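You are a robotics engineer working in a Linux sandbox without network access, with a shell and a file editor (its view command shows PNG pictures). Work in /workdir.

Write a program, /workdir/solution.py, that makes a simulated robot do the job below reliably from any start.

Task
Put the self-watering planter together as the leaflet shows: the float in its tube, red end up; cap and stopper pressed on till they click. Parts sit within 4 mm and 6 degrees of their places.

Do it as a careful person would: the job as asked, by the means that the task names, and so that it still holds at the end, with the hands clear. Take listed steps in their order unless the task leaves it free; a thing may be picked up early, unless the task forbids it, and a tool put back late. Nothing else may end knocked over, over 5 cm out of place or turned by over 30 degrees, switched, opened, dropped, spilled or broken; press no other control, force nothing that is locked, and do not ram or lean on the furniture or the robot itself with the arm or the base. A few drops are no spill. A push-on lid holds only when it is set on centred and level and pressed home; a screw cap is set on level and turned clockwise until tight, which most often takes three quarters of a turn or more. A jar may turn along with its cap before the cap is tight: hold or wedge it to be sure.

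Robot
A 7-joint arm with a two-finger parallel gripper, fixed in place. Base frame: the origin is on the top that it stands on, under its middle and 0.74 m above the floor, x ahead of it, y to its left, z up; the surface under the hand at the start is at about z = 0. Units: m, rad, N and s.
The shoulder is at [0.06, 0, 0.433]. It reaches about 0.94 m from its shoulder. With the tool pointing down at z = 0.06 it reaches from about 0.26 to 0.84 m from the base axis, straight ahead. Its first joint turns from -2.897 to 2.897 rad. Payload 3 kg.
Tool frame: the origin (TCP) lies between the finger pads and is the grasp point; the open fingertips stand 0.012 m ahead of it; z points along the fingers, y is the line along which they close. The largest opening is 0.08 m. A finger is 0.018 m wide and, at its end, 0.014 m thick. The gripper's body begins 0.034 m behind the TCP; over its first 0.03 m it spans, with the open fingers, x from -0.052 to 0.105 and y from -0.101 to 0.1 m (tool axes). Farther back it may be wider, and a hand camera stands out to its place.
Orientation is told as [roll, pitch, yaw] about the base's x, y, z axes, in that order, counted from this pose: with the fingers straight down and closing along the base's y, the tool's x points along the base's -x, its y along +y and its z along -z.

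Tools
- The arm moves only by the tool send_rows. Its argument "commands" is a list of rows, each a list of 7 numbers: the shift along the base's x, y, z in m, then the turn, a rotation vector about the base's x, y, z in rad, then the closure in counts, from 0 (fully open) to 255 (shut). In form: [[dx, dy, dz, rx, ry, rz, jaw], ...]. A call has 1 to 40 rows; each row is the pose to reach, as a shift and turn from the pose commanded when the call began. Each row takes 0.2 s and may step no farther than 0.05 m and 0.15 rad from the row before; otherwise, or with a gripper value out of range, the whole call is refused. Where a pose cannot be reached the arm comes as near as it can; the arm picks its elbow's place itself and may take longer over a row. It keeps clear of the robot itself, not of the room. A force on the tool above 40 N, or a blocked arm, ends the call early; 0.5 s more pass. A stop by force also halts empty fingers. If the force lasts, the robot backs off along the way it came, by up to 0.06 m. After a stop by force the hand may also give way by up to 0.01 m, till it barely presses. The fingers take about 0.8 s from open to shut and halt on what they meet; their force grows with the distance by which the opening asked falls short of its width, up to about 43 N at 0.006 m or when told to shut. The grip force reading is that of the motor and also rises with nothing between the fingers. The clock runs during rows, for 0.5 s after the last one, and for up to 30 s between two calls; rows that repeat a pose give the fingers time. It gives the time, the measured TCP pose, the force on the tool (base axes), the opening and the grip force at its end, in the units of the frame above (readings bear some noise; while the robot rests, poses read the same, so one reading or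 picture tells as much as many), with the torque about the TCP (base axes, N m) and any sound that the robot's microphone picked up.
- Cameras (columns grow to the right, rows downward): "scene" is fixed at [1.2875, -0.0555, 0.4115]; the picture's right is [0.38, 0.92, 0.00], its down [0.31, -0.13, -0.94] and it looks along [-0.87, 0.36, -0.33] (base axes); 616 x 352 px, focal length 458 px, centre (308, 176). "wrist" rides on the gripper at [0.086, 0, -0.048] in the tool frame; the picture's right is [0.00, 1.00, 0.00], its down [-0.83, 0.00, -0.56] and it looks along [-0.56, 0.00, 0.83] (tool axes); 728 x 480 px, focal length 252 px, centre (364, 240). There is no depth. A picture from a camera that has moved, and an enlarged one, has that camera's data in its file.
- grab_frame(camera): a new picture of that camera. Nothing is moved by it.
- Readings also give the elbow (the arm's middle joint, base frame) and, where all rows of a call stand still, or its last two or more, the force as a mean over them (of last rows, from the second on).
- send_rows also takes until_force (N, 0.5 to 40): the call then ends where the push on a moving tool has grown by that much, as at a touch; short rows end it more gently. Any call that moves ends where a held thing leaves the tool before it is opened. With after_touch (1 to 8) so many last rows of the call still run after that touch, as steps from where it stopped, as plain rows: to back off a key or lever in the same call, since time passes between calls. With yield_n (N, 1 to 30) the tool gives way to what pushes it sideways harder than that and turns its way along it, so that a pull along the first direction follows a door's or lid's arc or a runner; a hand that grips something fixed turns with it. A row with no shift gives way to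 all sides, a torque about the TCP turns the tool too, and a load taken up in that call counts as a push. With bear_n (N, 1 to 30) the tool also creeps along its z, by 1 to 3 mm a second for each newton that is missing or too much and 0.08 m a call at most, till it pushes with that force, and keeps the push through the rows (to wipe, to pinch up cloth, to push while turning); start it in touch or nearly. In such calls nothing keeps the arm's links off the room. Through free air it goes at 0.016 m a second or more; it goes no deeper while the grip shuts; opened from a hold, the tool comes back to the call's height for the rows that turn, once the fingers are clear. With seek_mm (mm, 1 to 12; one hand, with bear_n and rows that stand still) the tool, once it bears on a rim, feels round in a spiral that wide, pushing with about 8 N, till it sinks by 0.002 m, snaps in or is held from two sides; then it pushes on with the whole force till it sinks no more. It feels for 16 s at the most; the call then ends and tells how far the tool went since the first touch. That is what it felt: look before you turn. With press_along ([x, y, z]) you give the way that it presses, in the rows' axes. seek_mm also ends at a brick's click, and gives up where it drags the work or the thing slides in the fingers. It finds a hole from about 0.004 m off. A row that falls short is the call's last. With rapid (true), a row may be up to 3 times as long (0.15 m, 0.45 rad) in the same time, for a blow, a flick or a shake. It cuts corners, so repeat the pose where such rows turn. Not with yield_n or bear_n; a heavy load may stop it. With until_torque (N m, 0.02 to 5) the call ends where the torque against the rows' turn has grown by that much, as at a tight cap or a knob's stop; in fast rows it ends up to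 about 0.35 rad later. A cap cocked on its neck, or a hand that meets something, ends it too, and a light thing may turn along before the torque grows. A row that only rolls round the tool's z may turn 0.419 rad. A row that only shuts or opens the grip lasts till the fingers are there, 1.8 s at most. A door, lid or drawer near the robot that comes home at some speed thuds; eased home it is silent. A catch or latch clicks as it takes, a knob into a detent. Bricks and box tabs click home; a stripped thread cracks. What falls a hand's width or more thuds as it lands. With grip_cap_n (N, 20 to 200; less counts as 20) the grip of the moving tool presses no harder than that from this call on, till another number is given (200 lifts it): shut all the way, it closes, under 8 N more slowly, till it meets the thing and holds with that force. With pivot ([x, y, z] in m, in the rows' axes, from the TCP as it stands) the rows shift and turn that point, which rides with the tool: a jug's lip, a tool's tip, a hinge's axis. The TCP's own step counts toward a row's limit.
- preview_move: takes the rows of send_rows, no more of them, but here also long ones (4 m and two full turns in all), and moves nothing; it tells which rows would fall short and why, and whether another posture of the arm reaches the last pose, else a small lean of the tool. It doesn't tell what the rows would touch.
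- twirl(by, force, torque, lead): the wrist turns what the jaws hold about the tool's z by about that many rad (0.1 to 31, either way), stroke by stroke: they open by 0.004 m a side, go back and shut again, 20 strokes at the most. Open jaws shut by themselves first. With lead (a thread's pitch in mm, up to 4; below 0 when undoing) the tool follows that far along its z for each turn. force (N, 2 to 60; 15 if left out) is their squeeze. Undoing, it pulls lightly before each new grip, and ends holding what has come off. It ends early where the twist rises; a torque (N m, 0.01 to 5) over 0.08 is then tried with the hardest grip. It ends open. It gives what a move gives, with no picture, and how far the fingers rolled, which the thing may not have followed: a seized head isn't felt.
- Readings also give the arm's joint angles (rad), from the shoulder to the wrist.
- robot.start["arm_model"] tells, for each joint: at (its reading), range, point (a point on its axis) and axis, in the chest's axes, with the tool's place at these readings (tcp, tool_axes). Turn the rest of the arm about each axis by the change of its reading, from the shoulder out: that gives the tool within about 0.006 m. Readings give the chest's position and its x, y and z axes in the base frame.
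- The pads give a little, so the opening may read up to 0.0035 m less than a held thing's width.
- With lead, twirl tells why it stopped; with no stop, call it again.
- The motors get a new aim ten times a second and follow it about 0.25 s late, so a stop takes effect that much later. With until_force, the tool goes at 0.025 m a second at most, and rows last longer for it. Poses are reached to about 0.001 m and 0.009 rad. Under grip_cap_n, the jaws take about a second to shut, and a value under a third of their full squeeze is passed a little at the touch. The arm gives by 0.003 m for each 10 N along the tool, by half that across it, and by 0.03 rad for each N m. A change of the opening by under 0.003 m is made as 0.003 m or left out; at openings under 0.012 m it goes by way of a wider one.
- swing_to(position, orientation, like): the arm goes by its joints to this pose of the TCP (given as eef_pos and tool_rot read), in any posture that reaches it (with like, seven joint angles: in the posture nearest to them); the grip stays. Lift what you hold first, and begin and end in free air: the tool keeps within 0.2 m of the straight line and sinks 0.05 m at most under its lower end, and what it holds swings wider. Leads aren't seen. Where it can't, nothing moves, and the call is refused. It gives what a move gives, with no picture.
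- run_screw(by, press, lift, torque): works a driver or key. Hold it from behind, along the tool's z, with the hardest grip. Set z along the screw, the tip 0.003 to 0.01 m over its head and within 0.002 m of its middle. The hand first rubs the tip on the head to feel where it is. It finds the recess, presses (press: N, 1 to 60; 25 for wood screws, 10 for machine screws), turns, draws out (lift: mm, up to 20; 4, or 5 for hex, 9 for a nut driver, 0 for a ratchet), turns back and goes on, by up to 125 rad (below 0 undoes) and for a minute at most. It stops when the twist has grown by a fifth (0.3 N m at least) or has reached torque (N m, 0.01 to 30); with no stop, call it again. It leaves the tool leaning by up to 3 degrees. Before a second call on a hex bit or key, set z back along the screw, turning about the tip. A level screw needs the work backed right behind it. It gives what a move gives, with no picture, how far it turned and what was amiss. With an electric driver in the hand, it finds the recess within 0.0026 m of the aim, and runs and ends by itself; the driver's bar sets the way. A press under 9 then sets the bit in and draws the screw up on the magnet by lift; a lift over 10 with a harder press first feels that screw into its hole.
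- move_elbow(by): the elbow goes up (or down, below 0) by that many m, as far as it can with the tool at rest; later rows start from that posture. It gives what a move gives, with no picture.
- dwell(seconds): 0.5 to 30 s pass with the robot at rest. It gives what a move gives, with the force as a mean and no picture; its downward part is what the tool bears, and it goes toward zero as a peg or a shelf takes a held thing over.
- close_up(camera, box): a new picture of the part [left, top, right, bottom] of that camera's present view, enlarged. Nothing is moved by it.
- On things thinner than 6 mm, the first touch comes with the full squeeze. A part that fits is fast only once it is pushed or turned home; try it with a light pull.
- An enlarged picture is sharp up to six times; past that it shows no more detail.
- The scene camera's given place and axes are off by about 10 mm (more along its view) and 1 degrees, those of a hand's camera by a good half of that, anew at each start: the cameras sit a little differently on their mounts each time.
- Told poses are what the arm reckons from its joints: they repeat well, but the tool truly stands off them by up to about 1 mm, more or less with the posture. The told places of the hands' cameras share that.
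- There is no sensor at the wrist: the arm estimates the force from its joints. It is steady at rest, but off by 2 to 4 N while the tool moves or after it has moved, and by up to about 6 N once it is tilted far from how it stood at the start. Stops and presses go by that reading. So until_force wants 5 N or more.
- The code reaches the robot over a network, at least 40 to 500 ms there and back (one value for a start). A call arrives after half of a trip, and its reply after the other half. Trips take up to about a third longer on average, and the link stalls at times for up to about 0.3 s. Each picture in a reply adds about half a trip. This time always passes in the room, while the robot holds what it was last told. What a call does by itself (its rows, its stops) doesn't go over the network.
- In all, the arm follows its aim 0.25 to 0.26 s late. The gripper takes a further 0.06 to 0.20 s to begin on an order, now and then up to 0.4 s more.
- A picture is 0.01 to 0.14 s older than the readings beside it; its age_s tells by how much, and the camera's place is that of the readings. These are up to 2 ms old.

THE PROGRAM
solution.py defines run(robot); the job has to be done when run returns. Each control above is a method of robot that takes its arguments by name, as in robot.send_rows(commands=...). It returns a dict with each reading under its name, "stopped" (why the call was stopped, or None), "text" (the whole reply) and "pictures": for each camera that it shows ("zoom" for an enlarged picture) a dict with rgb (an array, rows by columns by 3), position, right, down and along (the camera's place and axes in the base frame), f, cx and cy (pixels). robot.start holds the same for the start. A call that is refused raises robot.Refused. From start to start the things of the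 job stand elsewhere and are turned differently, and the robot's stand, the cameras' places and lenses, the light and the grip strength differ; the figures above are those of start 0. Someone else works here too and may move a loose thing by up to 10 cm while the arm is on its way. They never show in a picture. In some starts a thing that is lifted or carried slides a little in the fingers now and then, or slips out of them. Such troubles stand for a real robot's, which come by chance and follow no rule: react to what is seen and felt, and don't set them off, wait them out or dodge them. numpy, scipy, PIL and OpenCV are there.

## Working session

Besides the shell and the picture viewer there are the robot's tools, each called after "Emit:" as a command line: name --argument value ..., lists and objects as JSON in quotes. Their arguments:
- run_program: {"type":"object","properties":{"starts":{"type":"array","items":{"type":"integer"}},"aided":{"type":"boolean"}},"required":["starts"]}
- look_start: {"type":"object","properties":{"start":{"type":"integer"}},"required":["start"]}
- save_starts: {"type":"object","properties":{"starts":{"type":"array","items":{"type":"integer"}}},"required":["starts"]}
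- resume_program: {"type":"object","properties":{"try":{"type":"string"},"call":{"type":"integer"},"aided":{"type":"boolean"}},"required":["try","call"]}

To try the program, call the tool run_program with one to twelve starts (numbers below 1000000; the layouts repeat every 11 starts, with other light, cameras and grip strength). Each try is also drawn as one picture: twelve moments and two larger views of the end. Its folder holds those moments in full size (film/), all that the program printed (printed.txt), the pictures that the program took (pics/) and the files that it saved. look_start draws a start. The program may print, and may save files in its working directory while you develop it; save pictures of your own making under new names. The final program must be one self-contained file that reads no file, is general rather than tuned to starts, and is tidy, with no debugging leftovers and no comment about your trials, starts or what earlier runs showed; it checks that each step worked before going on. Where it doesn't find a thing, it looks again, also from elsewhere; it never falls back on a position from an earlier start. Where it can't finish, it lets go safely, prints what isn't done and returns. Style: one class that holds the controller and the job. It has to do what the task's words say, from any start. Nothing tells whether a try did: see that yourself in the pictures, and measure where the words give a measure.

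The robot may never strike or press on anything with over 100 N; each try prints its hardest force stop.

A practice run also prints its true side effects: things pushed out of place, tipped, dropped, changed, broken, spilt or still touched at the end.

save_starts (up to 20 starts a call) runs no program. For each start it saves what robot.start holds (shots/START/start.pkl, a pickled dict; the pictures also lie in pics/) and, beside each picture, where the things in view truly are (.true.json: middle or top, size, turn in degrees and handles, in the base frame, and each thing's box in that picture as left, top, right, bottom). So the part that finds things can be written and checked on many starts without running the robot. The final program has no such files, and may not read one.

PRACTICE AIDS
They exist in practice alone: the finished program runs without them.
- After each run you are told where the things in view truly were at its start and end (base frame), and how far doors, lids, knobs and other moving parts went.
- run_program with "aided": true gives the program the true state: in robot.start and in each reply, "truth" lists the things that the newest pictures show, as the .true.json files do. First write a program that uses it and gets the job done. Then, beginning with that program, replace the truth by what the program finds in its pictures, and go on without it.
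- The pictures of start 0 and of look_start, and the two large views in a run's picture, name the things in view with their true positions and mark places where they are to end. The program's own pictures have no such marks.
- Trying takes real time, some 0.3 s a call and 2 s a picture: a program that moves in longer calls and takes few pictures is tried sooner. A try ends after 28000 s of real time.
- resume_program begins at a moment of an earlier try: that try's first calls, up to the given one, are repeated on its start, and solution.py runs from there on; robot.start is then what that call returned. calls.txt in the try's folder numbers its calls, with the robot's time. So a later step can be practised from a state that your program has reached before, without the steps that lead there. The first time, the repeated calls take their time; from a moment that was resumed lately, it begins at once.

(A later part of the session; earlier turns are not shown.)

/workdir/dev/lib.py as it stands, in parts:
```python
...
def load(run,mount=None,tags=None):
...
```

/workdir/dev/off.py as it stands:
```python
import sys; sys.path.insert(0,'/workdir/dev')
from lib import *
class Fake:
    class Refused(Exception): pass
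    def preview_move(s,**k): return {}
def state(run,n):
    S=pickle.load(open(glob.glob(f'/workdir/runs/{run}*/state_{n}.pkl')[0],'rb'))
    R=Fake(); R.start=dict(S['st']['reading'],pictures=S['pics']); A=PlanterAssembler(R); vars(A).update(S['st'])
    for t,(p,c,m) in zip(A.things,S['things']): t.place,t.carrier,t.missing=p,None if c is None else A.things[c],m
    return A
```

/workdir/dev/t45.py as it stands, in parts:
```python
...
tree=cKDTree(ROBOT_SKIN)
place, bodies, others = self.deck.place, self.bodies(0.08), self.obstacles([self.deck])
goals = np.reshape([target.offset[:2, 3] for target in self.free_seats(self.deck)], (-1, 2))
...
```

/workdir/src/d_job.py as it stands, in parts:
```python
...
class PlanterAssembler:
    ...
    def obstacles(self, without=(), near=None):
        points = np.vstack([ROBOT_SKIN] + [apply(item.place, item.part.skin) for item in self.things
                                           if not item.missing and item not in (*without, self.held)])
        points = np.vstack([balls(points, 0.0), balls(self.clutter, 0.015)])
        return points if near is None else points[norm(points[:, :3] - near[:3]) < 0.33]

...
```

Emit:
run_program --starts '[30,41,52]' --aided true

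```text
start 30: the program ran to its end; ended at 155 s after 56 calls; force stops 0; side effects: none; picture: runs/037_start30/film.png
truly, at the start (base frame, m): planter trough middle [0.016, 0.448, 0.035], turned 28.0 degrees; planter deck middle [-0.226, 0.197, 0.012], turned 66.0 degrees; gauge tube middle [0.219, 0.552, 0.061], turned 45.0 degrees; gauge float middle [0.262, 0.594, 0.053], turned 45.0 degrees; net basket middle [0.155, 0.601, 0.032], turned 45.0 degrees; seedling plug middle [0.254, 0.7, 0.056], turned 45.0 degrees; net basket middle [0.206, 0.652, 0.032], turned 45.0 degrees; seedling plug middle [0.299, 0.745, 0.056], turned 45.0 degrees; filler stopper middle [0.353, 0.686, 0.021], turned 45.0 degrees; gauge cap middle [0.307, 0.64, 0.016], turned 45.0 degrees; yellow t-shirt middle [-0.058, 0.66, 0.032], its own corners (two of the hem, then the upper outer ends) [[0.001, 0.608, 0.001], [-0.056, 0.652, 0.001], [-0.024, 0.765, 0.001], [-0.074, 0.567, 0.001]], the middle of its top edge [-0.102, 0.735, 0.005], 20% lying open
truly, at the end (base frame, m): planter trough middle [0.016, 0.448, 0.035], turned 28.0 degrees; planter deck middle [-0.212, 0.2, 0.012], turned 62.0 degrees; gauge tube middle [0.219, 0.552, 0.061], turned 45.0 degrees; gauge float middle [0.262, 0.594, 0.053], turned 45.0 degrees; net basket middle [0.155, 0.601, 0.032], turned 45.0 degrees; seedling plug middle [0.254, 0.7, 0.056], turned 45.0 degrees; net basket middle [0.206, 0.652, 0.032], turned 45.0 degrees; seedling plug middle [0.299, 0.745, 0.056], turned 45.0 degrees; filler stopper middle [0.353, 0.686, 0.021], turned 45.0 degrees; gauge cap middle [0.307, 0.64, 0.016], turned 45.0 degrees; yellow t-shirt middle [-0.058, 0.66, 0.032], its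 own corners (two of the hem, then the upper outer ends) [[0.001, 0.608, 0.001], [-0.056, 0.652, 0.001], [-0.024, 0.765, 0.001], [-0.074, 0.567, 0.001]], the middle of its top edge [-0.102, 0.735, 0.005], 20% lying open; seedling board middle [0.251, 0.647, 0.018], turned 45.0 degrees
Not done: the deck is not in its place, nor is what follows it in the leaflet.

start 41: the program ran to its end; ended at 796 s after 285 calls; force stops 0; side effects: none; picture: runs/037_start41/film.png
truly, at the start (base frame, m): planter trough middle [0.016, 0.448, 0.035], turned 28.0 degrees; planter deck middle [-0.226, 0.197, 0.012], turned 66.0 degrees; gauge tube middle [0.219, 0.552, 0.061], turned 45.0 degrees; gauge float middle [0.262, 0.594, 0.053], turned 45.0 degrees; net basket middle [0.155, 0.601, 0.032], turned 45.0 degrees; seedling plug middle [0.254, 0.7, 0.056], turned 45.0 degrees; net basket middle [0.206, 0.652, 0.032], turned 45.0 degrees; seedling plug middle [0.299, 0.745, 0.056], turned 45.0 degrees; filler stopper middle [0.353, 0.686, 0.021], turned 45.0 degrees; gauge cap middle [0.307, 0.64, 0.016], turned 45.0 degrees
truly, at the end (base frame, m): planter trough middle [0.016, 0.448, 0.035], turned 28.0 degrees; planter deck middle [0.017, 0.449, 0.07], turned 28.0 degrees; gauge tube middle [0.112, 0.5, 0.062], turned 44.0 degrees; gauge float middle [0.112, 0.5, 0.058], turned 41.0 degrees; net basket middle [0.066, 0.475, 0.051], turned 5.0 degrees; seedling plug middle [0.066, 0.475, 0.079], turned 28.0 degrees; net basket middle [-0.032, 0.423, 0.051], turned 50.0 degrees; seedling plug middle [-0.031, 0.423, 0.079], turned 73.0 degrees; filler stopper middle [0.017, 0.449, 0.084], turned 35.0 degrees; gauge cap middle [0.112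, 0.5, 0.111], turned 43.0 degrees; yellow t-shirt middle [-0.058, 0.66, 0.032], its own corners (two of the hem, then the upper outer ends) [[0.001, 0.608, 0.001], [-0.056, 0.652, 0.001], [-0.024, 0.765, 0.001], [-0.074, 0.567, 0.001]], the middle of its top edge [-0.102, 0.735, 0.005], 20% lying open; planter leaflet middle [-0.358, 0.409, 0.133], turned 52.0 degrees; seedling board middle [0.251, 0.647, 0.018], turned 45.0 degrees
Not done: a seedling is in its place, but is turned askew.

start 52: the program ran to its end; ended at 32 s after 141 calls; force stops 0; side effects: none; picture: runs/037_start52/film.png
truly, at the start (base frame, m): planter trough middle [0.016, 0.448, 0.035], turned 28.0 degrees; planter deck middle [-0.226, 0.197, 0.012], turned 66.0 degrees; gauge tube middle [0.219, 0.552, 0.061], turned 45.0 degrees; gauge float middle [0.262, 0.594, 0.053], turned 45.0 degrees; net basket middle [0.155, 0.601, 0.032], turned 45.0 degrees; seedling plug middle [0.254, 0.7, 0.056], turned 45.0 degrees; net basket middle [0.206, 0.652, 0.032], turned 45.0 degrees; seedling plug middle [0.299, 0.745, 0.056], turned 45.0 degrees; filler stopper middle [0.353, 0.686, 0.021], turned 45.0 degrees; gauge cap middle [0.307, 0.64, 0.016], turned 45.0 degrees; planter leaflet middle [-0.358, 0.409, 0.133], turned 52.0 degrees; yellow t-shirt middle [-0.058, 0.66, 0.032], its own corners (two of the hem, then the upper outer ends) [[0.001, 0.608, 0.001], [-0.056, 0.652, 0.001], [-0.024, 0.765, 0.001], [-0.074, 0.567, 0.001]], the middle of its top edge [-0.102, 0.735, 0.005], 20% lying open
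truly, at the end (base frame, m): planter trough middle [0.016, 0.448, 0.035], turned 28.0 degrees; planter deck middle [-0.226, 0.197, 0.012], turned 66.0 degrees; gauge tube middle [0.219, 0.552, 0.061], turned 45.0 degrees; gauge float middle [0.262, 0.594, 0.053], turned 45.0 degrees; net basket middle [0.155, 0.601, 0.032], turned 45.0 degrees; seedling plug middle [0.254, 0.7, 0.056], turned 45.0 degrees; net basket middle [0.206, 0.652, 0.032], turned 45.0 degrees; seedling plug middle [0.299, 0.745, 0.056], turned 45.0 degrees; filler stopper middle [0.353, 0.686, 0.021], turned 45.0 degrees; gauge cap middle [0.307, 0.64, 0.016], turned 45.0 degrees; planter leaflet middle [-0.358, 0.409, 0.133], turned 52.0 degrees; yellow t-shirt middle [-0.058, 0.66, 0.032], its own corners (two of the hem, then the upper outer ends) [[0.001, 0.608, 0.001], [-0.056, 0.652, 0.001], [-0.024, 0.765, 0.001], [-0.074, 0.567, 0.001]], the middle of its top edge [-0.102, 0.735, 0.005], 20% lying open
Not done: the trough was not found, so nothing is assembled.
```

```bash
cd /workdir; grep -v "off \[" runs/037_start30/trace.txt | sed -n '/STEP/,$p' | cut -c1-200 | head -50; echo; echo =====52; grep -v "off \[" runs/037_start52/trace.txt | cut -c1-200 | awk '/preview/{n++; if(n>8) next} {print}' | head -40
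```

```text
STEP #31 deck
plan #31 0.0s ('deck', None)
plan_tow #32 18.1s (array([-0.219,  0.315,  0.038,  4.44 , -0.36 , -0.48 ]), 57, array([ 0.175,  0.35 ,  0.037,  4.56 ,  0.   , -0.48 ]), [0.108, 0, 0])
   #33 t74 send_ [0.048 0.501 0.243] [ 1.04  0.39 -0.  ] gap 0.0801 F [0.3, 0.6, 0.4] q [1.2 0.3 0.4 2.1 0.1 1.  0.5]    
   #34 t80 send_ [-0.133  0.407  0.242] [ 3.08 -0.05 -0.29] gap 0.0801 F [0.7, 0.3, 0.8] q [ 1.3  0.1  0.6  2.7 -0.7  0.2 -0.5]    
   #35 t86 send_ [-0.219  0.316  0.093] [-1.84 -0.36 -0.48] gap 0.0801 F [0.4, 0.4, 1.5] q [ 0.9  1.1  0.8  2.5 -1.3  0.2 -1.6]    
refresh #36 0.2s (True, 'deck@[-0.226  0.197  0.012] err[ 0.3  0.  -0.1] dyaw-0.4 tilt0.0/0')
   #37 t87 send_ [-0.219  0.315  0.093] [-1.85 -0.36 -0.48] gap 0.0801 F [0.4, 0.9, 1.5] q [ 0.9  1.1  0.8  2.5 -1.3  0.2 -1.6]    
   #38 t91 send_ [-0.219  0.314  0.038] [-1.84 -0.36 -0.48] gap 0.0801 F [-0.1, -0.1, 0.9] q [ 1.   1.2  0.7  2.4 -1.4  0.1 -1.5] 7   
   #39 t95 send_ [-0.199  0.303  0.04 ] [-1.73 -0.08 -0.47] gap 0.0801 F [0.1, 0.6, 0.5] q [ 1.   1.2  0.7  2.3 -2.2  0.2 -1. ] 10  row 18: touch 
   #40 t96 send_ [-0.199  0.303  0.04 ] [-1.72 -0.08 -0.47] gap 0.0801 F [0.3, 0.4, 0.7] q [ 1.   1.2  0.7  2.3 -2.2  0.2 -1. ]    
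   #41 t98 send_ [-0.198  0.303  0.104] [-1.73 -0.08 -0.47] gap 0.0801 F [-0.2, 0.9, 0.1] q [ 1.   0.9  0.8  2.5 -2.   0.1 -1. ]    
drag #41 0.0s deck@[-0.217  0.206  0.012] err[ 9.   8.8 -0.1] dyaw-8.5 tilt0.0/0
pick #41 18.9s (True, 'deck', 'drag')
   #42 t99 send_ [-0.198  0.303  0.104] [-1.73 -0.08 -0.47] gap 0.0801 F [-0.2, 1.0, 0.0] q [ 1.   0.9  0.8  2.5 -2.   0.1 -1. ]    
   #44 t103 send_ [0.079 0.397 0.261] [-2.48 -0.08 -0.47] gap 0.0801 F [-0.7, 0.3, 0.3] q [-0.4  0.7  1.5  2.8 -1.   0.3 -1.8]    
   #45 t109 swing [0.08  0.394 0.361] [ 0. -0.  0.] gap 0.0801 F [-0.6, 0.4, -0.9] q [ 1.3 -0.4  0.3  2.7  0.1  0.9  1.4]    
   #47 t114 send_ [-0.165  0.296  0.206] [1.04 0.61 0.  ] gap 0.0801 F [0.2, 0.7, 0.5] q [1.4 0.2 0.6 2.6 0.5 0.9 0.5]    
   #50 t118 send_ [-0.189  0.285  0.16 ] [ 1.31  0.6  -0.  ] gap 0.0801 F [-0.8, -0.6, 0.7] q [1.5 0.4 0.6 2.5 0.3 0.8 0.6]    
   #53 t120 send_ [-0.189  0.286  0.161] [ 1.31  0.6  -0.  ] gap 0.0801 F [-0.5, -1.1, 0.5] q [1.5 0.4 0.6 2.5 0.3 0.8 0.6]    
locate 3 2 0.94 [-0.211  0.201  0.012] 0
find #54 4.2s (True, 'deck@[-0.211  0.201  0.012] err[ 0.5  0.9 -0.1] dyaw-0.1 tilt0.0/0')
plan #54 0.0s ('deck', None)
plan_tow #54 13.5s None
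plan_tow #54 1.6s None
plan #54 0.0s ('deck', None)
plan #54 0.0s ('deck', None)
pick #54 19.8s (False, 'deck', '')
plan_shove #54 4.4s None
pick #54 4.4s (False, 'deck', '')
plan #54 0.0s ('deck', None)
plan_tow #54 14.9s None
plan_tow #54 1.5s None
plan #54 0.0s ('deck', None)
plan #54 0.0s ('deck', None)
pick #54 16.9s (False, 'deck', '')
plan_shove #54 4.4s None
pick #54 4.4s (False, 'deck', '')
   #56 t155 send_ [0.049 0.502 0.283] [1.05 0.4  0.  ] gap 0.0801 F [-0.8, 0.6, 0.8] q [ 0.6  0.4  1.   2.1 -0.2  1.1  0.6]    

=====52
   #1 t1 send_ [-0.277  0.487  0.281] [0. 0. 0.] gap 0.0799 F [-0.1, 0.1, 0.0] q [ 0.2 -0.9  1.8  2.   1.   1.1  1.6]    
   #3 preview 6 rows: row 3, 4, 5, 6 (row 3: the arm would meet the robot's body; short by 0.102 m and 0.628 rad; another posture of the arm reaches the
   #4 preview 8 rows: row 4, 5, 6, 7, 8 (row 4: the arm would meet the robot's body; short by 0.022 m and 0.14 rad; another posture of the arm reaches t
   #5 preview 6 rows: row 3, 4, 5, 6 (row 3: the arm would meet the robot's body; short by 0.101 m and 0.611 rad; another posture of the arm reaches the
   #6 preview 3 rows: row 2, 3 (row 2: the arm would meet the robot's body; short by 0.32 m and 1.955 rad; another posture of the arm reaches the last p
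   #7 preview 8 rows: row 4, 5, 6, 7, 8 (row 4: the arm would meet the robot's body; short by 0.073 m and 0.471 rad; another posture of the arm reaches 
   #8 preview 8 rows: row 4, 5, 6, 7, 8 (row 4: the arm would meet the robot's body; short by 0.022 m and 0.14 rad; another posture of the arm reaches t
   #9 preview 6 rows: row 3, 4, 5, 6 (row 3: the arm would meet the robot's body; short by 0.097 m and 0.663 rad; another posture of the arm reaches the
   #10 preview 8 rows: row 4, 5, 6, 7, 8 (row 4: the arm would meet the robot's body; short by 0.018 m and 0.14 rad; another posture of the arm reaches t
survey #141 15.4s 
   None
   None
   None
   None
   None
   None
   None
   None
   None
   None
   None
```

Emit:
save_starts --starts '[52,63,74,85,96,107,118,129,140,151,162,173,184,195]'

```text
shots/52: start.pkl, pics/000_scene.true.json, pics/000_wrist.true.json
shots/63: start.pkl, pics/000_scene.true.json, pics/000_wrist.true.json
shots/74: start.pkl, pics/000_scene.true.json, pics/000_wrist.true.json
shots/85: start.pkl, pics/000_scene.true.json, pics/000_wrist.true.json
shots/96: start.pkl, pics/000_scene.true.json, pics/000_wrist.true.json
shots/107: start.pkl, pics/000_scene.true.json, pics/000_wrist.true.json
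shots/118: start.pkl, pics/000_scene.true.json, pics/000_wrist.true.json
shots/129: start.pkl, pics/000_scene.true.json, pics/000_wrist.true.json
shots/140: start.pkl, pics/000_scene.true.json, pics/000_wrist.true.json
shots/151: start.pkl, pics/000_scene.true.json, pics/000_wrist.true.json
shots/162: start.pkl, pics/000_scene.true.json, pics/000_wrist.true.json
shots/173: start.pkl, pics/000_scene.true.json, pics/000_wrist.true.json
shots/184: start.pkl, pics/000_scene.true.json, pics/000_wrist.true.json
shots/195: start.pkl, pics/000_scene.true.json, pics/000_wrist.true.json
```

```bash
cd /workdir; python3 - <<'E'
import pickle,glob,numpy as np
np.set_printoptions(precision=2,suppress=True,linewidth=200)
for n in sorted(int(d.split('/')[1]) for d in glob.glob('shots/*/start.pkl')):
    s=pickle.load(open(f'shots/{n}/start.pkl','rb'))
    print(n,n%11,np.array(s['eef_pos']),np.array(s['tool_rot']),np.array(s['joint angles']),np.array(s['elbow']))
print(s['arm_model'])
E
for r in runs/03[34]*; do grep -m1 "#1 " $r/trace.txt | cut -c1-150 | sed "s|^|$r|"; done
```

```text
0 0 [0.48 0.02 0.26] [ 0.  0. -0.] [ 0.05 -0.05 -0.02  2.65 -0.    0.55  0.04] [0.13 0.   0.75]
1 1 [0.45 0.1  0.3 ] [ 0.  0. -0.] [ 0.22 -0.2   0.04  2.68  0.01  0.66  0.25] [0.08 0.01 0.76]
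2 2 [ 0.54 -0.04  0.35] [0. 0. 0.] [ 0.37 -0.09 -0.45  2.4  -0.05  0.82 -0.04] [ 0.12 -0.02  0.76]
3 3 [ 0.44 -0.02  0.33] [0. 0. 0.] [-0.05 -0.34 -0.01  2.74 -0.01  0.74 -0.05] [0.03 0.   0.76]
4 4 [0.46 0.32 0.34] [ 0.  0. -0.] [0.68 0.02 0.   2.31 0.   0.81 0.68] [0.13 0.06 0.75]
5 5 [0.48 0.13 0.34] [0. 0. 0.] [ 0.25 -0.19  0.04  2.54  0.01  0.79  0.28] [0.08 0.01 0.76]
6 6 [0.52 0.08 0.33] [0. 0. 0.] [ 0.14 -0.1   0.04  2.48  0.01  0.76  0.17] [0.11 0.01 0.76]
7 7 [0.49 0.1  0.3 ] [ 0. -0. -0.] [ 0.19 -0.09  0.04  2.56  0.01  0.67  0.23] [0.11 0.01 0.76]
8 8 [0.48 0.3  0.28] [0. 0. 0.] [0.62 0.12 0.   2.35 0.   0.67 0.62] [0.16 0.07 0.74]
9 9 [ 0.49 -0.01  0.29] [ 0.  0. -0.] [ 0.17 -0.11 -0.2   2.6  -0.04  0.65  0.  ] [ 0.11 -0.01  0.76]
10 10 [ 0.45 -0.17  0.3 ] [0. 0. 0.] [ 0.68 -0.32 -1.13  2.59 -0.44  0.74 -0.09] [ 0.06 -0.1   0.74]
11 0 [ 0.48 -0.05  0.33] [ 0.  0. -0.] [ 0.08 -0.21 -0.21  2.6  -0.06  0.75 -0.07] [ 0.07 -0.02  0.76]
12 1 [0.28 0.4  0.29] [0. 0. 0.] [ 1.03 -0.05  0.04  2.54  0.    0.65  1.07] [0.09 0.06 0.75]
13 2 [0.49 0.06 0.26] [0. 0. 0.] [ 0.12 -0.02  0.01  2.61  0.    0.55  0.13] [0.14 0.01 0.75]
14 3 [0.51 0.04 0.31] [0. 0. 0.] [ 0.05 -0.11  0.04  2.53  0.01  0.72  0.09] [0.11 0.01 0.76]
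15 4 [0.48 0.06 0.33] [ 0.  0. -0.] [ 0.11 -0.23  0.04  2.6   0.01  0.77  0.14] [0.07 0.   0.76]
16 5 [ 0.5  -0.15  0.27] [ 0.  0. -0.] [-0.31  0.02 -0.01  2.52  0.    0.61 -0.32] [ 0.15 -0.03  0.75]
17 6 [0.45 0.34 0.34] [0. 0. 0.] [0.7  0.01 0.01 2.3  0.   0.83 0.71] [0.12 0.06 0.75]
18 7 [0.36 0.25 0.26] [ 0. -0. -0.] [ 0.66 -0.14  0.04  2.76  0.01  0.53  0.68] [0.09 0.02 0.76]
19 8 [0.26 0.41 0.33] [0. 0. 0.] [ 1.06 -0.12  0.06  2.49  0.01  0.77  1.11] [0.08 0.04 0.76]
52 8 [-0.28  0.49  0.28] [0. 0. 0.] [ 0.18 -0.9   1.83  1.98  0.99  1.12  1.57] [-0.21  0.03  0.61]
63 8 [0.29 0.32 0.36] [-0.  0.  0.] [ 0.9  -0.36  0.04  2.66  0.02  0.85  0.93] [ 0.04 -0.03  0.76]
74 8 [-0.14  0.46  0.28] [0. 0. 0.] [ 2.22  0.11 -0.24  2.37  0.04  0.67  1.95] [0.01 0.1  0.74]
85 8 [0.49 0.27 0.28] [0. 0. 0.] [ 0.56  0.12  0.01  2.36 -0.    0.66  0.57] [0.16 0.07 0.74]
96 8 [0.03 0.56 0.33] [0. 0. 0.] [ 1.83  0.15 -0.21  2.15  0.04  0.84  1.6 ] [0.04 0.13 0.73]
107 8 [0.02 0.44 0.33] [0. 0. 0.] [ 0.89 -0.21  0.77  2.53  0.21  0.78  1.49] [0.01 0.03 0.75]
118 8 [0.32 0.37 0.34] [ 0.  0. -0.] [ 0.91 -0.16  0.05  2.51  0.01  0.79  0.95] [0.08 0.03 0.76]
129 8 [0.12 0.53 0.35] [0. 0. 0.] [1.45 0.06 0.01 2.22 0.   0.87 1.46] [0.07 0.1  0.74]
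140 8 [0.14 0.5  0.32] [0. 0. 0.] [1.4  0.03 0.01 2.35 0.   0.76 1.41] [0.07 0.09 0.75]
151 8 [0.15 0.37 0.36] [0. 0. 0.] [ 1.3  -0.41  0.03  2.69  0.02  0.86  1.32] [ 0.04 -0.05  0.76]
162 8 [0.3  0.36 0.36] [-0.  0.  0.] [ 0.95 -0.25  0.03  2.55  0.01  0.84  0.98] [0.06 0.   0.76]
173 8 [0.22 0.38 0.32] [0. 0. 0.] [ 1.13 -0.24  0.04  2.65  0.01  0.73  1.15] [0.06 0.01 0.76]
184 8 [0.35 0.35 0.36] [0. 0. 0.] [ 0.83 -0.19  0.05  2.49  0.01  0.84  0.87] [0.07 0.02 0.76]
195 8 [-0.03  0.55  0.29] [0. 0. 0.] [ 2.2   0.24 -0.46  2.19  0.16  0.74  1.62] [0.   0.14 0.72]
{'at': [2.19493, 0.23649, -0.46408, 2.19248, 0.15743, 0.74299, 1.62368], 'range': [[-2.86234, 2.86234], [-1.72788, 1.72788], [-2.86234, 2.86234], [0.10472, 3.03687], [-2.86234, 2.86234], [-0.57596, 3.12414], [-3.64774, 2.07694]], 'point': [[0.06, 0.0, 0.0], [0.06, 0.0, 0.0], [0.0167, 0.0601, 0.3072], [0.0048, 0.1398, 0.29], [-0.026, 0.4584, 0.0623], [-0.026, 0.4584, 0.0623], [-0.0309, 0.5463, -0.0447]], 'axis': [[0.0, 0.0, 1.0], [-0.8115, -0.5844, 0.0], [-0.1369, 0.1901, 0.9722], [-0.9799, -0.1695, -0.1048], [-0.038, 0.6754, -0.7365], [-0.9985, -0.0549, 0.0013], [-0.0013, -0.0001, -1.0]], 'slides': [False, False, False, False, False, False, False], 'tcp': [-0.031, 0.5462, -0.1447], 'tool_axes': [[-1.0, -0.002, 0.0013], [-0.002, 1.0, -0.0001], [-0.0013, -0.0001, -1.0]]}
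runs/033_start25   #1 t1 send_ [0.287 0.397 0.285] [0. 0. 0.] gap 0.08 F [0.0, 0.0, -0.2] q [ 1.  -0.   0.   2.5  0.   0.6  1.1]    
runs/033_start26   #1 t1 send_ [0.485 0.015 0.273] [0. 0. 0.] gap 0.0802 F [0.1, 0.0, 0.1] q [ 0.1 -0.1 -0.   2.6 -0.   0.6  0. ]    
runs/033_start27   #1 t1 send_ [ 0.467 -0.132  0.297] [ 0.  0. -0.] gap 0.08 F [0.0, -0.1, 0.0] q [ 0.4 -0.2 -0.8  2.6 -0.2  0.7 -0.2]    
runs/033_start28   #1 t1 send_ [ 0.444 -0.128  0.275] [0. 0. 0.] gap 0.0802 F [0.0, 0.0, -0.1] q [-0.3 -0.1 -0.   2.7 -0.   0.6 -0.3]    
runs/033_start29   #1 t1 send_ [0.368 0.392 0.331] [0. 0. 0.] gap 0.0799 F [0.1, -0.1, -0.1] q [ 0.9 -0.   0.   2.4  0.   0.8  0.9]    
runs/033_start30   #1 t1 send_ [0.08  0.394 0.361] [-0.  0.  0.] gap 0.0801 F [0.0, 0.0, 0.0] q [ 1.3 -0.4  0.3  2.7  0.1  0.9  1.4]    
runs/033_start31   #1 t1 send_ [ 0.445 -0.062  0.335] [0. 0. 0.] gap 0.08 F [-0.2, 0.2, 0.0] q [-0.2 -0.3 -0.   2.7 -0.   0.8 -0.2]    
runs/033_start32   #1 t1 send_ [0.466 0.311 0.299] [0. 0. 0.] gap 0.08 F [-0.1, 0.6, -0.4] q [ 0.6  0.1  0.   2.3 -0.   0.7  0.7]    
runs/033_start33   #1 t1 send_ [0.342 0.333 0.333] [-0.  0.  0.] gap 0.0801 F [0.1, 0.0, -0.1] q [ 0.8 -0.2  0.1  2.6  0.   0.8  0.9]    
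runs/033_start34   #1 t1 send_ [0.127 0.391 0.333] [0. 0. 0.] gap 0.08 F [0.1, 0.1, 0.0] q [ 1.4 -0.3  0.   2.7  0.   0.8  1.4]    
runs/033_start35   #1 t1 send_ [0.193 0.444 0.285] [0. 0. 0.] gap 0.0801 F [0.1, -0.1, 0.3] q [ 1.3 -0.   0.   2.5  0.   0.6  1.3]    
runs/034_start28   #1 t1 send_ [ 0.444 -0.128  0.275] [0. 0. 0.] gap 0.0802 F [-0.1, 0.0, 0.0] q [-0.3 -0.1 -0.   2.7 -0.   0.6 -0.3]    
runs/034_start30   #1 t1 send_ [0.08  0.394 0.361] [-0.  0.  0.] gap 0.0801 F [0.0, 0.0, 0.0] q [ 1.3 -0.4  0.3  2.7  0.1  0.9  1.4]    
runs/034_start32   #1 t1 send_ [0.466 0.311 0.299] [0. 0. 0.] gap 0.08 F [-0.1, 0.6, -0.5] q [ 0.6  0.1  0.   2.3 -0.   0.7  0.7]    
runs/034_start41   #1 t1 send_ [0.483 0.283 0.302] [0. 0. 0.] gap 0.08 F [-0.1, -0.1, 0.0] q [0.6 0.1 0.  2.3 0.  0.7 0.6]    
```

```bash
cd /workdir/dev; sed -i 's/^place, bodies/if len(sys.argv)>4: self.deck.place=upright(*eval(sys.argv[4]))\nplace, bodies/' t45.py; python3 t45.py 037_start30 31 0.074 "(-0.211,0.201,0,np.radians(62))" | cut -c1-350; python3 - <<'E'
from off import *
A=state('037_start30',31)
img=np.full((900,900,3),255,np.uint8)
def px(p): return (int((p[0]+0.45)*1100),int(900-(p[1]+0.05)*1100))
O=A.obstacles()
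for p in O[np.argsort(O[:,2])]:
    c=int(min(p[2],0.15)/0.15*255); cv2.circle(img,px(p),max(1,int(p[3]*1100)),(255-c,100,c),-1 if p[3]==0 else 1)
for x in np.arange(-0.4,0.4,0.1): cv2.line(img,px((x,-0.05)),px((x,0.8)),(200,200,200),1)
for y in np.arange(0,0.8,0.1): cv2.line(img,px((-0.45,y)),px((0.4,y)),(200,200,200),1)
cv2.imwrite('../v/a.png',img)
E
```

```text
0.108 0 (-5, -4, -3) 810 15s (12, array([-0.13,  0.27,  0.04,  0.6 ,  0.36, -0.6 ]), array([-0.11,  0.28,  0.04,  0.36, -0.  , -0.48]), np.float64(0.368), 0.119) {'strain': 703, 'room': 1128, 'roll': 514, 'climb': 754, 'floor': 2}
0.108 0 (3, 4, 5) 50 2s (6, array([-0.19,  0.33,  0.03,  0.72,  0.36,  0.36]), array([-0.17,  0.33,  0.03,  0.96,  0.24,  0.36]), np.float64(0.384), 0.096) {'strain': 210, 'room': 136, 'wrist': 46, 'climb': 127, 'roll': 36}
0.108 1 (3, 4, 5) 799 14s (6, array([-0.19,  0.27,  0.04,  2.52,  0.48,  0.48]), array([-0.19,  0.27,  0.03,  2.28,  0.6 ,  0.36]), np.float64(0.395), 0.147) {'room': 1318, 'strain': 458, 'wrist': 18, 'climb': 765, 'roll': 495}
0.108 2 (-5, -4, -3) 92 4s (57, array([-0.2 ,  0.3 ,  0.04,  4.56,  0.  , -0.6 ]), array([ 0.18,  0.34,  0.04,  4.56,  0.  , -0.48]), np.float64(0.038), 0.087) {'strain': 268, 'room': 248, 'wrist': 67, 'roll': 46, 'climb': 98}
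0.108 3 (-5, -4, -3) 85 5s (56, array([-0.2 ,  0.3 ,  0.04,  4.68,  0.  , -0.6 ]), array([ 0.18,  0.34,  0.04,  4.56,  0.  , -0.48]), np.float64(0.038), 0.087) {'strain': 213, 'room': 320, 'wrist': 19, 'roll': 41, 'climb': 94}
deck [0.12 0.31] 0.19413007394551024
```

View /workdir/v/a.png

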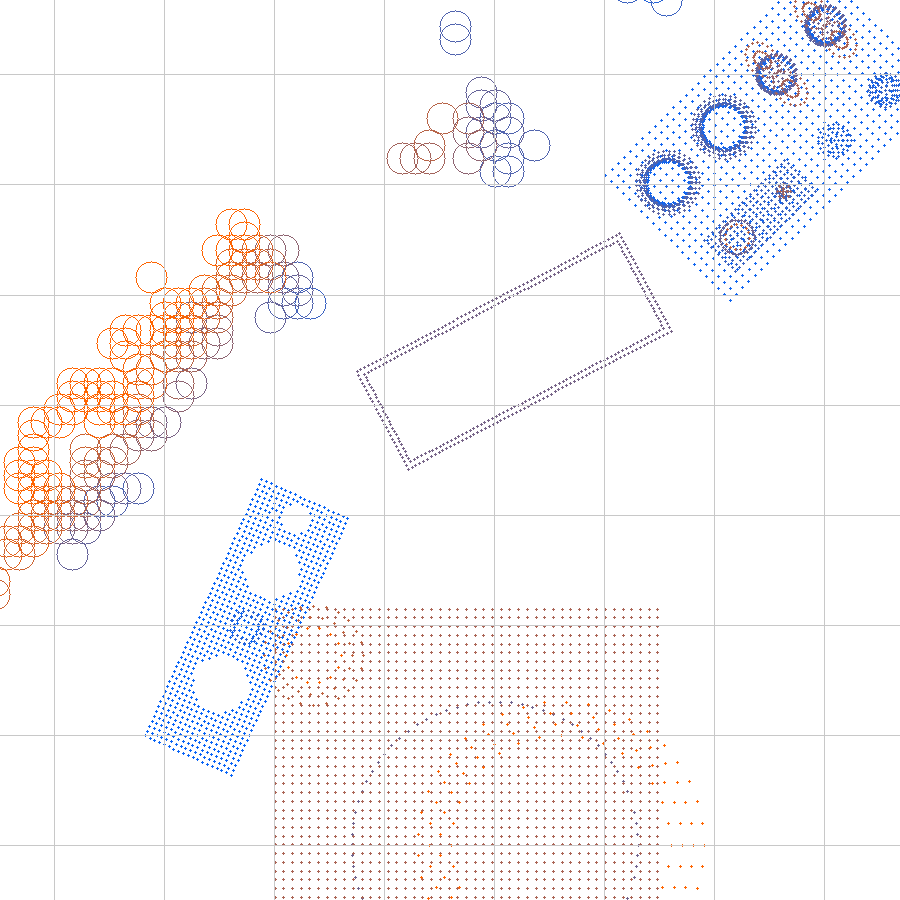

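```bash
cd /workdir; grep -v "off \[" runs/037_start41/trace.txt | sed -n '/STEP/,$p' | cut -c1-190 | awk '/preview/{n++; if(n>3) next} !/preview/{n=0} {print}' > /tmp/t.txt; head -42 /tmp/t.txt; echo ....; grep -n "STEP" /tmp/t.txt; tail -60 /tmp/t.txt
```

```text
STEP #30 deck
plan #30 0.0s ('deck', None)
plan_tow #31 47.3s (array([-0.22 ,  0.314,  0.038,  4.44 , -0.24 , -0.48 ]), 24, array([-0.078,  0.273,  0.043,  5.28 ,  0.12 , -0.6  ]), [0.108, 0, 0])
plan_tow #31 1.4s None
   #32 t87 send_ [0.048 0.501 0.243] [ 1.05  0.39 -0.01] gap 0.08 F [-0.3, 1.7, 1.0] q [ 1.   0.4  0.6  2.1 -0.   1.   0.5]    
   #33 t93 send_ [-0.134  0.407  0.243] [ 3.08  0.02 -0.29] gap 0.08 F [0.3, -0.5, 0.2] q [ 1.1  0.1  0.8  2.7 -0.8  0.3 -0.4]    
   #34 t98 send_ [-0.22   0.314  0.093] [-1.84 -0.25 -0.48] gap 0.08 F [0.7, 0.5, 0.7] q [ 1.3  0.8  0.5  2.5 -1.2 -0.2 -1.5]    
refresh #35 0.2s (True, 'deck@[-0.226  0.197  0.012] err[-0.1  0.5 -0.1] dyaw-0.2 tilt0.0/0')
   #36 t100 send_ [-0.221  0.314  0.093] [-1.84 -0.24 -0.48] gap 0.08 F [-0.8, 0.4, 0.3] q [ 1.4  0.8  0.4  2.5 -1.2 -0.2 -1.5]    
   #37 t104 send_ [-0.22   0.313  0.039] [-1.84 -0.24 -0.48] gap 0.08 F [0.7, 1.2, 2.2] q [ 1.6  0.9  0.3  2.4 -1.  -0.4 -1.6] 7   
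   #38 t108 send_ [-0.199  0.304  0.038] [-1.72 -0.06 -0.48] gap 0.08 F [0.9, -0.8, 0.3] q [ 1.8  0.9  0.1  2.6 -0.7 -0.6 -2. ] 10   
   #39 t109 send_ [-0.199  0.304  0.038] [-1.72 -0.06 -0.48] gap 0.08 F [1.0, -0.8, 0.4] q [ 1.8  0.9  0.1  2.6 -0.7 -0.6 -2. ]    
   #40 t111 send_ [-0.198  0.304  0.102] [-1.72 -0.05 -0.48] gap 0.08 F [0.0, 0.3, 0.6] q [ 1.7  0.6  0.2  2.7 -0.9 -0.5 -1.9]    
drag #40 0.0s deck@[-0.216  0.203  0.012] err[10.3  5.8 -0.1] dyaw-8.3 tilt0.0/0
pick #40 49.5s (True, 'deck', 'drag')
   #41 t112 send_ [-0.198  0.304  0.102] [-1.72 -0.05 -0.48] gap 0.08 F [-0.1, 0.4, 0.6] q [ 1.7  0.6  0.2  2.7 -0.9 -0.5 -1.9]    
   #43 t118 send_ [-0.133  0.286  0.199] [-2.36 -0.4   0.  ] gap 0.08 F [1.0, 0.6, 0.6] q [ 0.4  0.7  1.4  2.8 -0.7  0.6 -1.5]    
locate 1 2 0.99 [-0.218  0.204  0.012] 0
find #44 4.6s (True, 'deck@[-0.218  0.204  0.012] err[-0.1 -0.2 -0.4] dyaw0.5 tilt0.0/0')
plan #44 0.0s ('deck', None)
plan_tow #45 11.7s (array([-0.199,  0.307,  0.042,  4.44 ,  0.   , -0.6  ]), 59, array([ 0.181,  0.339,  0.037,  4.56 ,  0.   , -0.48 ]), [0.108, 0, 0])
   #46 t135 send_ [-0.134  0.286  0.199] [-2.36 -0.4   0.  ] gap 0.08 F [0.9, 0.5, 0.7] q [ 0.4  0.7  1.4  2.8 -0.7  0.6 -1.5]    
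   #47 t140 send_ [-0.199  0.307  0.097] [-1.84  0.   -0.6 ] gap 0.08 F [0.3, -1.2, 2.2] q [ 0.6  1.3  0.9  2.5 -2.4  0.4 -1. ]    
refresh #48 0.2s (True, 'deck@[-0.218  0.205  0.012] err[-0.   0.5 -0.4] dyaw0.6 tilt0.0/0')
   #49 t142 send_ [-0.199  0.308  0.098] [-1.84 -0.   -0.6 ] gap 0.08 F [0.8, -2.3, 2.1] q [ 0.6  1.3  0.9  2.5 -2.4  0.4 -1. ]    
   #50 t146 send_ [-0.199  0.308  0.042] [-1.84 -0.   -0.6 ] gap 0.08 F [-0.3, -0.3, 1.1] q [ 0.7  1.4  0.8  2.4 -2.5  0.4 -0.8] 7   
   #51 t155 send_ [-0.134  0.29   0.033] [-1.48  0.13 -0.35] gap 0.08 F [-1.0, -0.9, 0.9] q [ 0.9  1.   0.7  2.4 -2.4  0.3 -1. ] 10   
   #52 t163 send_ [-0.076  0.279  0.046] [-1.15  0.12 -0.6 ] gap 0.0798 F [0.3, 0.7, 3.4] q [ 1.   1.   0.4  2.3 -2.4 -0.3 -1.5] 10  row 36: touch 
   #53 t164 send_ [-0.076  0.279  0.046] [-1.15  0.12 -0.6 ] gap 0.0798 F [0.1, 0.9, 3.4] q [ 1.   1.   0.4  2.3 -2.4 -0.3 -1.5]    
   #54 t166 send_ [-0.077  0.279  0.111] [-1.15  0.12 -0.6 ] gap 0.08 F [-0.6, -0.5, 0.5] q [ 1.   0.8  0.4  2.4 -2.4 -0.4 -1.4]    
drag #54 0.0s deck@[-0.138  0.247  0.012] err[80.3 43.1 -0.4] dyaw-30.3 tilt0.0/0
pick #54 17.2s (True, 'deck', 'drag')
   #55 t167 send_ [-0.077  0.279  0.111] [-1.15  0.12 -0.6 ] gap 0.08 F [-0.5, -0.4, 0.5] q [ 1.   0.8  0.4  2.4 -2.4 -0.4 -1.4]    
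   #56 preview 7 rows: row 1, 2, 3, 4, 5, 6, 7 (row 1: joint 5, 6 at its end (1 is at the shoulder); short by 0.009 m and 0.0 rad; another posture of the
   #57 preview 3 rows: row 1, 2, 3 (row 1: joint 5, 6 at its end (1 is at the shoulder); short by 0.159 m and 0.0 rad; another posture of the arm reaches
   #58 preview 9 rows: row 1, 2, 3, 4, 5, 6, 7, 8, 9 (row 1: joint 5, 6 at its end (1 is at the shoulder); short by 0.009 m and 0.0 rad; another posture 
   #61 t173 send_ [0.318 0.173 0.2  ] [-2.59  0.12 -0.6 ] gap 0.08 F [-1.5, 0.3, 0.8] q [-0.4  0.5  0.4  2.5 -2.4 -0.6 -1.3]    
   #62 t177 swing [0.483 0.283 0.302] [-0.  0.  0.] gap 0.08 F [1.1, 1.0, 0.6] q [ 0.5  0.1  0.1  2.3 -0.   0.7  0.6]    
   #64 t184 send_ [-0.107  0.299  0.223] [ 1.05  0.4  -0.  ] gap 0.08 F [0.5, 1.3, -0.3] q [ 1.6 -0.   0.4  2.7  0.5  0.8  0.5]    
   #67 t188 send_ [-0.118  0.323  0.16 ] [1.31 0.6  0.  ] gap 0.08 F [0.9, 2.4, 0.1] q [1.6 0.3 0.3 2.5 0.3 0.9 0.4]    
   #70 t196 send_ [-0.118  0.315  0.16 ] [-2.99 -0.16 -0.  ] gap 0.08 F [0.8, 0.5, 0.5] q [ 0.7  0.4  1.   2.8 -1.1  0.2 -0.6]    
   #71 t200 send_ [-0.1    0.281  0.16 ] [-2.36 -0.4   0.  ] gap 0.08 F [0.4, 0.4, 0.2] q [ 0.4  0.8  1.2  2.8 -0.9  0.6 -1.4]    
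....
1:STEP #30 deck
91:STEP #117 stopper
117:STEP #138 tube
139:STEP #155 float
161:STEP #172 cap
184:STEP #190 basket
206:STEP #207 basket
229:STEP #225 seedling
278:STEP #267 seedling
sight_load #237 0.1s ('seedling@[0.068 0.476 0.145] err[ 1.  -0.9 -0.6] dyaw-1.5 tilt0.3/1', np.float64(0.55))
sight_planter #237 0.1s (np.True_, 'deck@[0.018 0.45  0.07 ] err[ 1.   0.6 -0.3] dyaw-0.1 tilt0.0/0')
   #238 t663 send_ [0.067 0.475 0.138] [1.28 0.   0.  ] gap 0.0336 F [-0.4, 1.3, -0.1] q [ 1.9  0.4 -0.3  2.4  0.4  0.3  0. ] 15   
   #239 t668 send_ [0.067 0.476 0.097] [1.28 0.01 0.  ] gap 0.0331 F [0.2, 0.0, 1.4] q [ 1.8  0.5 -0.2  2.4  0.4  0.2 -0. ] 6  row 20: touch 
   #240 t669 send_ [0.066 0.475 0.097] [1.28 0.01 0.  ] gap 0.0331 F [0.2, -0.5, 1.8] q [ 1.8  0.5 -0.2  2.4  0.4  0.2 -0. ] 6  row 4: touch 
   #241 t672 send_ [0.068 0.475 0.138] [1.28 0.01 0.  ] gap 0.0331 F [0.2, 0.3, 1.2] q [ 1.9  0.4 -0.3  2.4  0.3  0.3  0. ] 15   
   #242 t677 send_ [0.069 0.475 0.097] [ 1.27  0.01 -0.  ] gap 0.0331 F [-0.2, 0.4, 1.0] q [ 1.8  0.5 -0.2  2.4  0.4  0.2 -0. ] 6  row 20: touch 
   #243 t678 send_ [0.069 0.475 0.097] [ 1.27  0.01 -0.  ] gap 0.0331 F [0.1, 0.1, 1.2] q [ 1.8  0.5 -0.2  2.4  0.4  0.2 -0. ] 6  row 4: touch 
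   #244 t681 send_ [0.067 0.476 0.138] [1.28 0.01 0.01] gap 0.0331 F [-1.3, 1.0, -0.1] q [ 1.8  0.4 -0.2  2.4  0.3  0.3  0. ] 15   
   #245 t686 send_ [0.067 0.476 0.097] [ 1.28  0.01 -0.  ] gap 0.0331 F [-0.4, 0.1, 0.7] q [ 1.8  0.5 -0.2  2.4  0.4  0.2 -0. ] 6  row 21: touch 
   #246 t688 send_ [0.067 0.476 0.097] [ 1.28  0.01 -0.  ] gap 0.0331 F [-0.1, -0.1, 0.4] q [ 1.8  0.5 -0.2  2.4  0.4  0.2  0. ] 6  row 3: touch 
   #247 t690 send_ [0.066 0.476 0.139] [1.28 0.01 0.  ] gap 0.0331 F [-0.7, 0.9, 0.3] q [ 1.8  0.4 -0.2  2.4  0.3  0.3  0.1] 15   
   #248 t695 send_ [0.066 0.477 0.097] [1.28 0.01 0.  ] gap 0.0331 F [-0.1, 1.5, 2.7] q [ 1.8  0.5 -0.2  2.4  0.4  0.2  0. ] 6  row 20: touch 
   #249 t697 send_ [0.066 0.477 0.097] [1.28 0.01 0.  ] gap 0.0331 F [0.5, 2.0, 2.3] q [ 1.8  0.5 -0.2  2.4  0.4  0.2  0. ] 6  row 4: touch 
   #250 t700 send_ [0.065 0.475 0.138] [ 1.28  0.01 -0.  ] gap 0.0331 F [-0.8, 0.0, 0.3] q [ 1.8  0.4 -0.2  2.4  0.3  0.3  0.1] 15   
   #251 t704 send_ [0.065 0.475 0.097] [ 1.28  0.01 -0.  ] gap 0.0331 F [-0.6, 0.1, 1.4] q [ 1.8  0.5 -0.1  2.4  0.3  0.2  0. ] 6  row 20: touch 
   #252 t706 send_ [0.065 0.475 0.097] [ 1.28  0.01 -0.  ] gap 0.0331 F [-0.1, 1.5, 0.7] q [ 1.8  0.5 -0.1  2.4  0.3  0.2  0. ] 6  row 4: touch 
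   #253 t709 send_ [0.065 0.473 0.138] [1.28 0.01 0.  ] gap 0.0331 F [-0.9, 1.3, 1.5] q [ 1.8  0.4 -0.2  2.4  0.3  0.3  0.1] 15   
   #254 t714 send_ [0.066 0.473 0.097] [1.28 0.01 0.  ] gap 0.0331 F [0.1, 1.2, 1.7] q [ 1.7  0.5 -0.1  2.4  0.3  0.2  0. ] 6  row 21: touch 
   #255 t715 send_ [0.066 0.473 0.097] [1.28 0.01 0.  ] gap 0.0331 F [-1.5, 1.7, 1.4] q [ 1.7  0.5 -0.1  2.4  0.3  0.2  0. ] 6  row 4: touch 
   #256 t718 send_ [0.067 0.473 0.138] [1.28 0.02 0.  ] gap 0.0331 F [-1.6, 2.7, 1.1] q [ 1.8  0.4 -0.2  2.4  0.3  0.3  0.1] 15   
   #257 t723 send_ [0.068 0.474 0.097] [ 1.28  0.01 -0.  ] gap 0.0331 F [-0.3, 1.3, 1.8] q [ 1.7  0.5 -0.1  2.4  0.3  0.2  0.1] 6  row 20: touch 
   #258 t724 send_ [0.068 0.475 0.097] [ 1.28  0.01 -0.  ] gap 0.0331 F [-0.2, 1.8, 1.3] q [ 1.7  0.5 -0.1  2.4  0.3  0.2  0.1] 6  row 4: touch 
lower #258 0.1s (False, 'seedling', array([ 1.2, -0.5,  4.3]), 0, array([ 1.28,  0.01, -0.  ]))
   #259 t727 send_ [0.067 0.473 0.159] [ 1.28  0.01 -0.  ] gap 0.0331 F [0.0, 1.0, 0.1] q [ 1.8  0.4 -0.2  2.5  0.2  0.4  0.1]    
low_way #259 0.1s [[0.07, 0.47, 0.16, 1.28], [0.07, 0.48, 0.16, 1.28]]
   #261 t731 send_ [0.067 0.475 0.159] [1.28 0.   0.  ] gap 0.0331 F [-0.7, 1.9, 0.4] q [ 1.8  0.4 -0.2  2.5  0.2  0.3  0.1]    
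sight_load #262 0.1s ('seedling@[0.068 0.475 0.142] err[ 0.5 -0.6  0.3] dyaw-0.2 tilt0.5/2', np.float64(0.62))
sight_planter #262 0.1s (np.True_, 'deck@[0.018 0.45  0.07 ] err[ 0.8  0.7 -0.3] dyaw-0.0 tilt0.0/0')
   #263 t734 send_ [0.067 0.476 0.142] [ 1.26  0.   -0.  ] gap 0.0331 F [-1.6, -0.6, 0.3] q [ 1.8  0.4 -0.2  2.4  0.2  0.3  0.1] 15   
   #264 t738 send_ [0.066 0.475 0.097] [ 1.26 -0.    0.  ] gap 0.0331 F [-1.4, 1.2, 0.1] q [ 1.7  0.5 -0.1  2.4  0.3  0.2  0.1] 6  row 21: touch 
lower #264 0.0s (True, 'seedling', array([-0.4, -0.6,  1. ]), 0, array([ 1.27, -0.  , -0.  ]))
   #265 t740 send_ [0.066 0.475 0.097] [ 1.26 -0.    0.  ] gap 0.0542 F [-1.3, 1.3, -0.2] q [ 1.7  0.5 -0.1  2.4  0.3  0.2  0.1]    
   #266 t742 send_ [0.067 0.475 0.162] [ 1.26 -0.    0.  ] gap 0.0542 F [0.6, 0.7, -0.6] q [ 1.8  0.3 -0.2  2.5  0.2  0.3  0.2]    
insert #266 4.3s (True, 'seedling')
inspect #267 0.1s (True, 'seedling@[0.067 0.475 0.079] err[ 0.5 -0.  -0.2] dyaw-0.3 tilt0.0/0', array([-1.2, -0.3, -0.1]))
STEP #267 seedling
plan #268 10.1s ('seedling', (array([0.298, 0.744, 0.067, 3.921, 0.66 , 0.   ]), np.float64(0.055), array([-0.436, -0.431,  0.79 ]), np.float64(5.64)))
   #269 t755 send_ [0.067 0.475 0.162] [ 1.26 -0.    0.  ] gap 0.0542 F [0.6, 0.7, -0.7] q [ 1.8  0.3 -0.2  2.5  0.2  0.3  0.2]    
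   #270 t761 send_ [0.232 0.683 0.162] [-2.8   0.55  0.  ] gap 0.0542 F [-1.5, 0.9, 1.3] q [ 1.6  0.8 -0.2  1.7 -0.8  0.5 -1.4]    
   #271 t763 send_ [0.274 0.72  0.111] [-2.37  0.66  0.  ] gap 0.0542 F [-0.7, 0.9, 2.2] q [ 1.5  1.  -0.3  1.5 -1.   0.1 -1.6]    
refresh #272 0.2s (True, 'seedling@[0.3   0.746 0.056] err[1.2 1.3 0.2] dyaw0.3 tilt0.0/0')
   #273 t765 send_ [0.275 0.72  0.11 ] [-2.35  0.66  0.  ] gap 0.0542 F [-1.9, 0.6, 2.4] q [ 1.5  1.  -0.3  1.5 -1.   0.1 -1.6]    
   #274 t769 send_ [0.3   0.746 0.068] [-2.35  0.66  0.  ] gap 0.0542 F [-0.5, 0.0, 1.9] q [ 1.4  1.2 -0.2  1.3 -0.9  0.1 -1.7] 7   
between_fingers #275 0.1s (np.True_, 'seedling@[0.3   0.746 0.056] err[1.2 1.3 0.2] dyaw0.3 tilt0.0/0')
   #276 t771 send_ [0.299 0.746 0.067] [-2.35  0.66  0.  ] gap 0.0345 F [-0.7, -0.1, 1.8] q [ 1.4  1.2 -0.2  1.3 -0.9  0.1 -1.7]    
   #277 t773 send_ [0.298 0.745 0.107] [-2.35  0.66  0.  ] gap 0.0345 F [-1.2, 0.0, 0.0] q [ 1.4  1.1 -0.2  1.4 -0.9  0.2 -1.7]    
pick #277 11.3s (True, 'seedling', '')
low_way #277 0.6s [[0.3, 0.75, 0.11, 3.93], [0.13, 0.58, 0.11, 3.93]]
   #279 t785 send_ [-0.031  0.423  0.157] [-1.87  0.66 -0.01] gap 0.0345 F [-1.1, -1.0, 1.4] q [ 1.6  0.3  0.1  2.6 -2.3  0.4 -0.4]    
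sight_load #280 0.1s ('seedling@[-0.031  0.424  0.145] err[ 0.4  1.8 -1.6] dyaw0.5 tilt0.5/1', np.float64(0.77))
sight_planter #280 0.1s (np.True_, 'deck@[0.018 0.45  0.07 ] err[ 1.1  1.3 -0.3] dyaw-0.2 tilt0.0/0')
   #281 t788 send_ [-0.031  0.423  0.136] [-1.87  0.66  0.  ] gap 0.0345 F [-0.3, -1.0, 1.6] q [ 1.6  0.4  0.2  2.5 -2.3  0.5 -0.4] 15   
   #282 t792 send_ [-0.031  0.423  0.095] [-1.86  0.66  0.  ] gap 0.0345 F [-0.8, 0.2, 2.7] q [ 1.6  0.5  0.2  2.5 -2.4  0.6 -0.3] 6   
lower #282 0.0s (True, 'seedling', array([-0.1,  0.3,  4.1]), 4, array([4.42, 0.66, 0.  ]))
   #283 t793 send_ [-0.031  0.423  0.095] [-1.86  0.66  0.  ] gap 0.0545 F [-0.8, 0.2, 2.8] q [ 1.6  0.5  0.2  2.5 -2.4  0.6 -0.3]    
   #284 t796 send_ [-0.043  0.385  0.146] [-1.86  0.66  0.  ] gap 0.0545 F [-1.9, -0.3, 1.4] q [ 1.7  0.3  0.2  2.6 -2.3  0.5 -0.3]    
insert #284 2.9s (True, 'seedling')
inspect #285 0.1s (True, 'seedling@[-0.031  0.424  0.079] err[-0.1  1.2 -0.1] dyaw-0.0 tilt0.0/0', array([-0.4, -0.1, -0. ]))
twist #285 6.4s (False, 'seedling@[-0.031  0.424  0.079] err[-0.1  1.2 -0.1] dyaw-0.0 tilt0.0/0')
```

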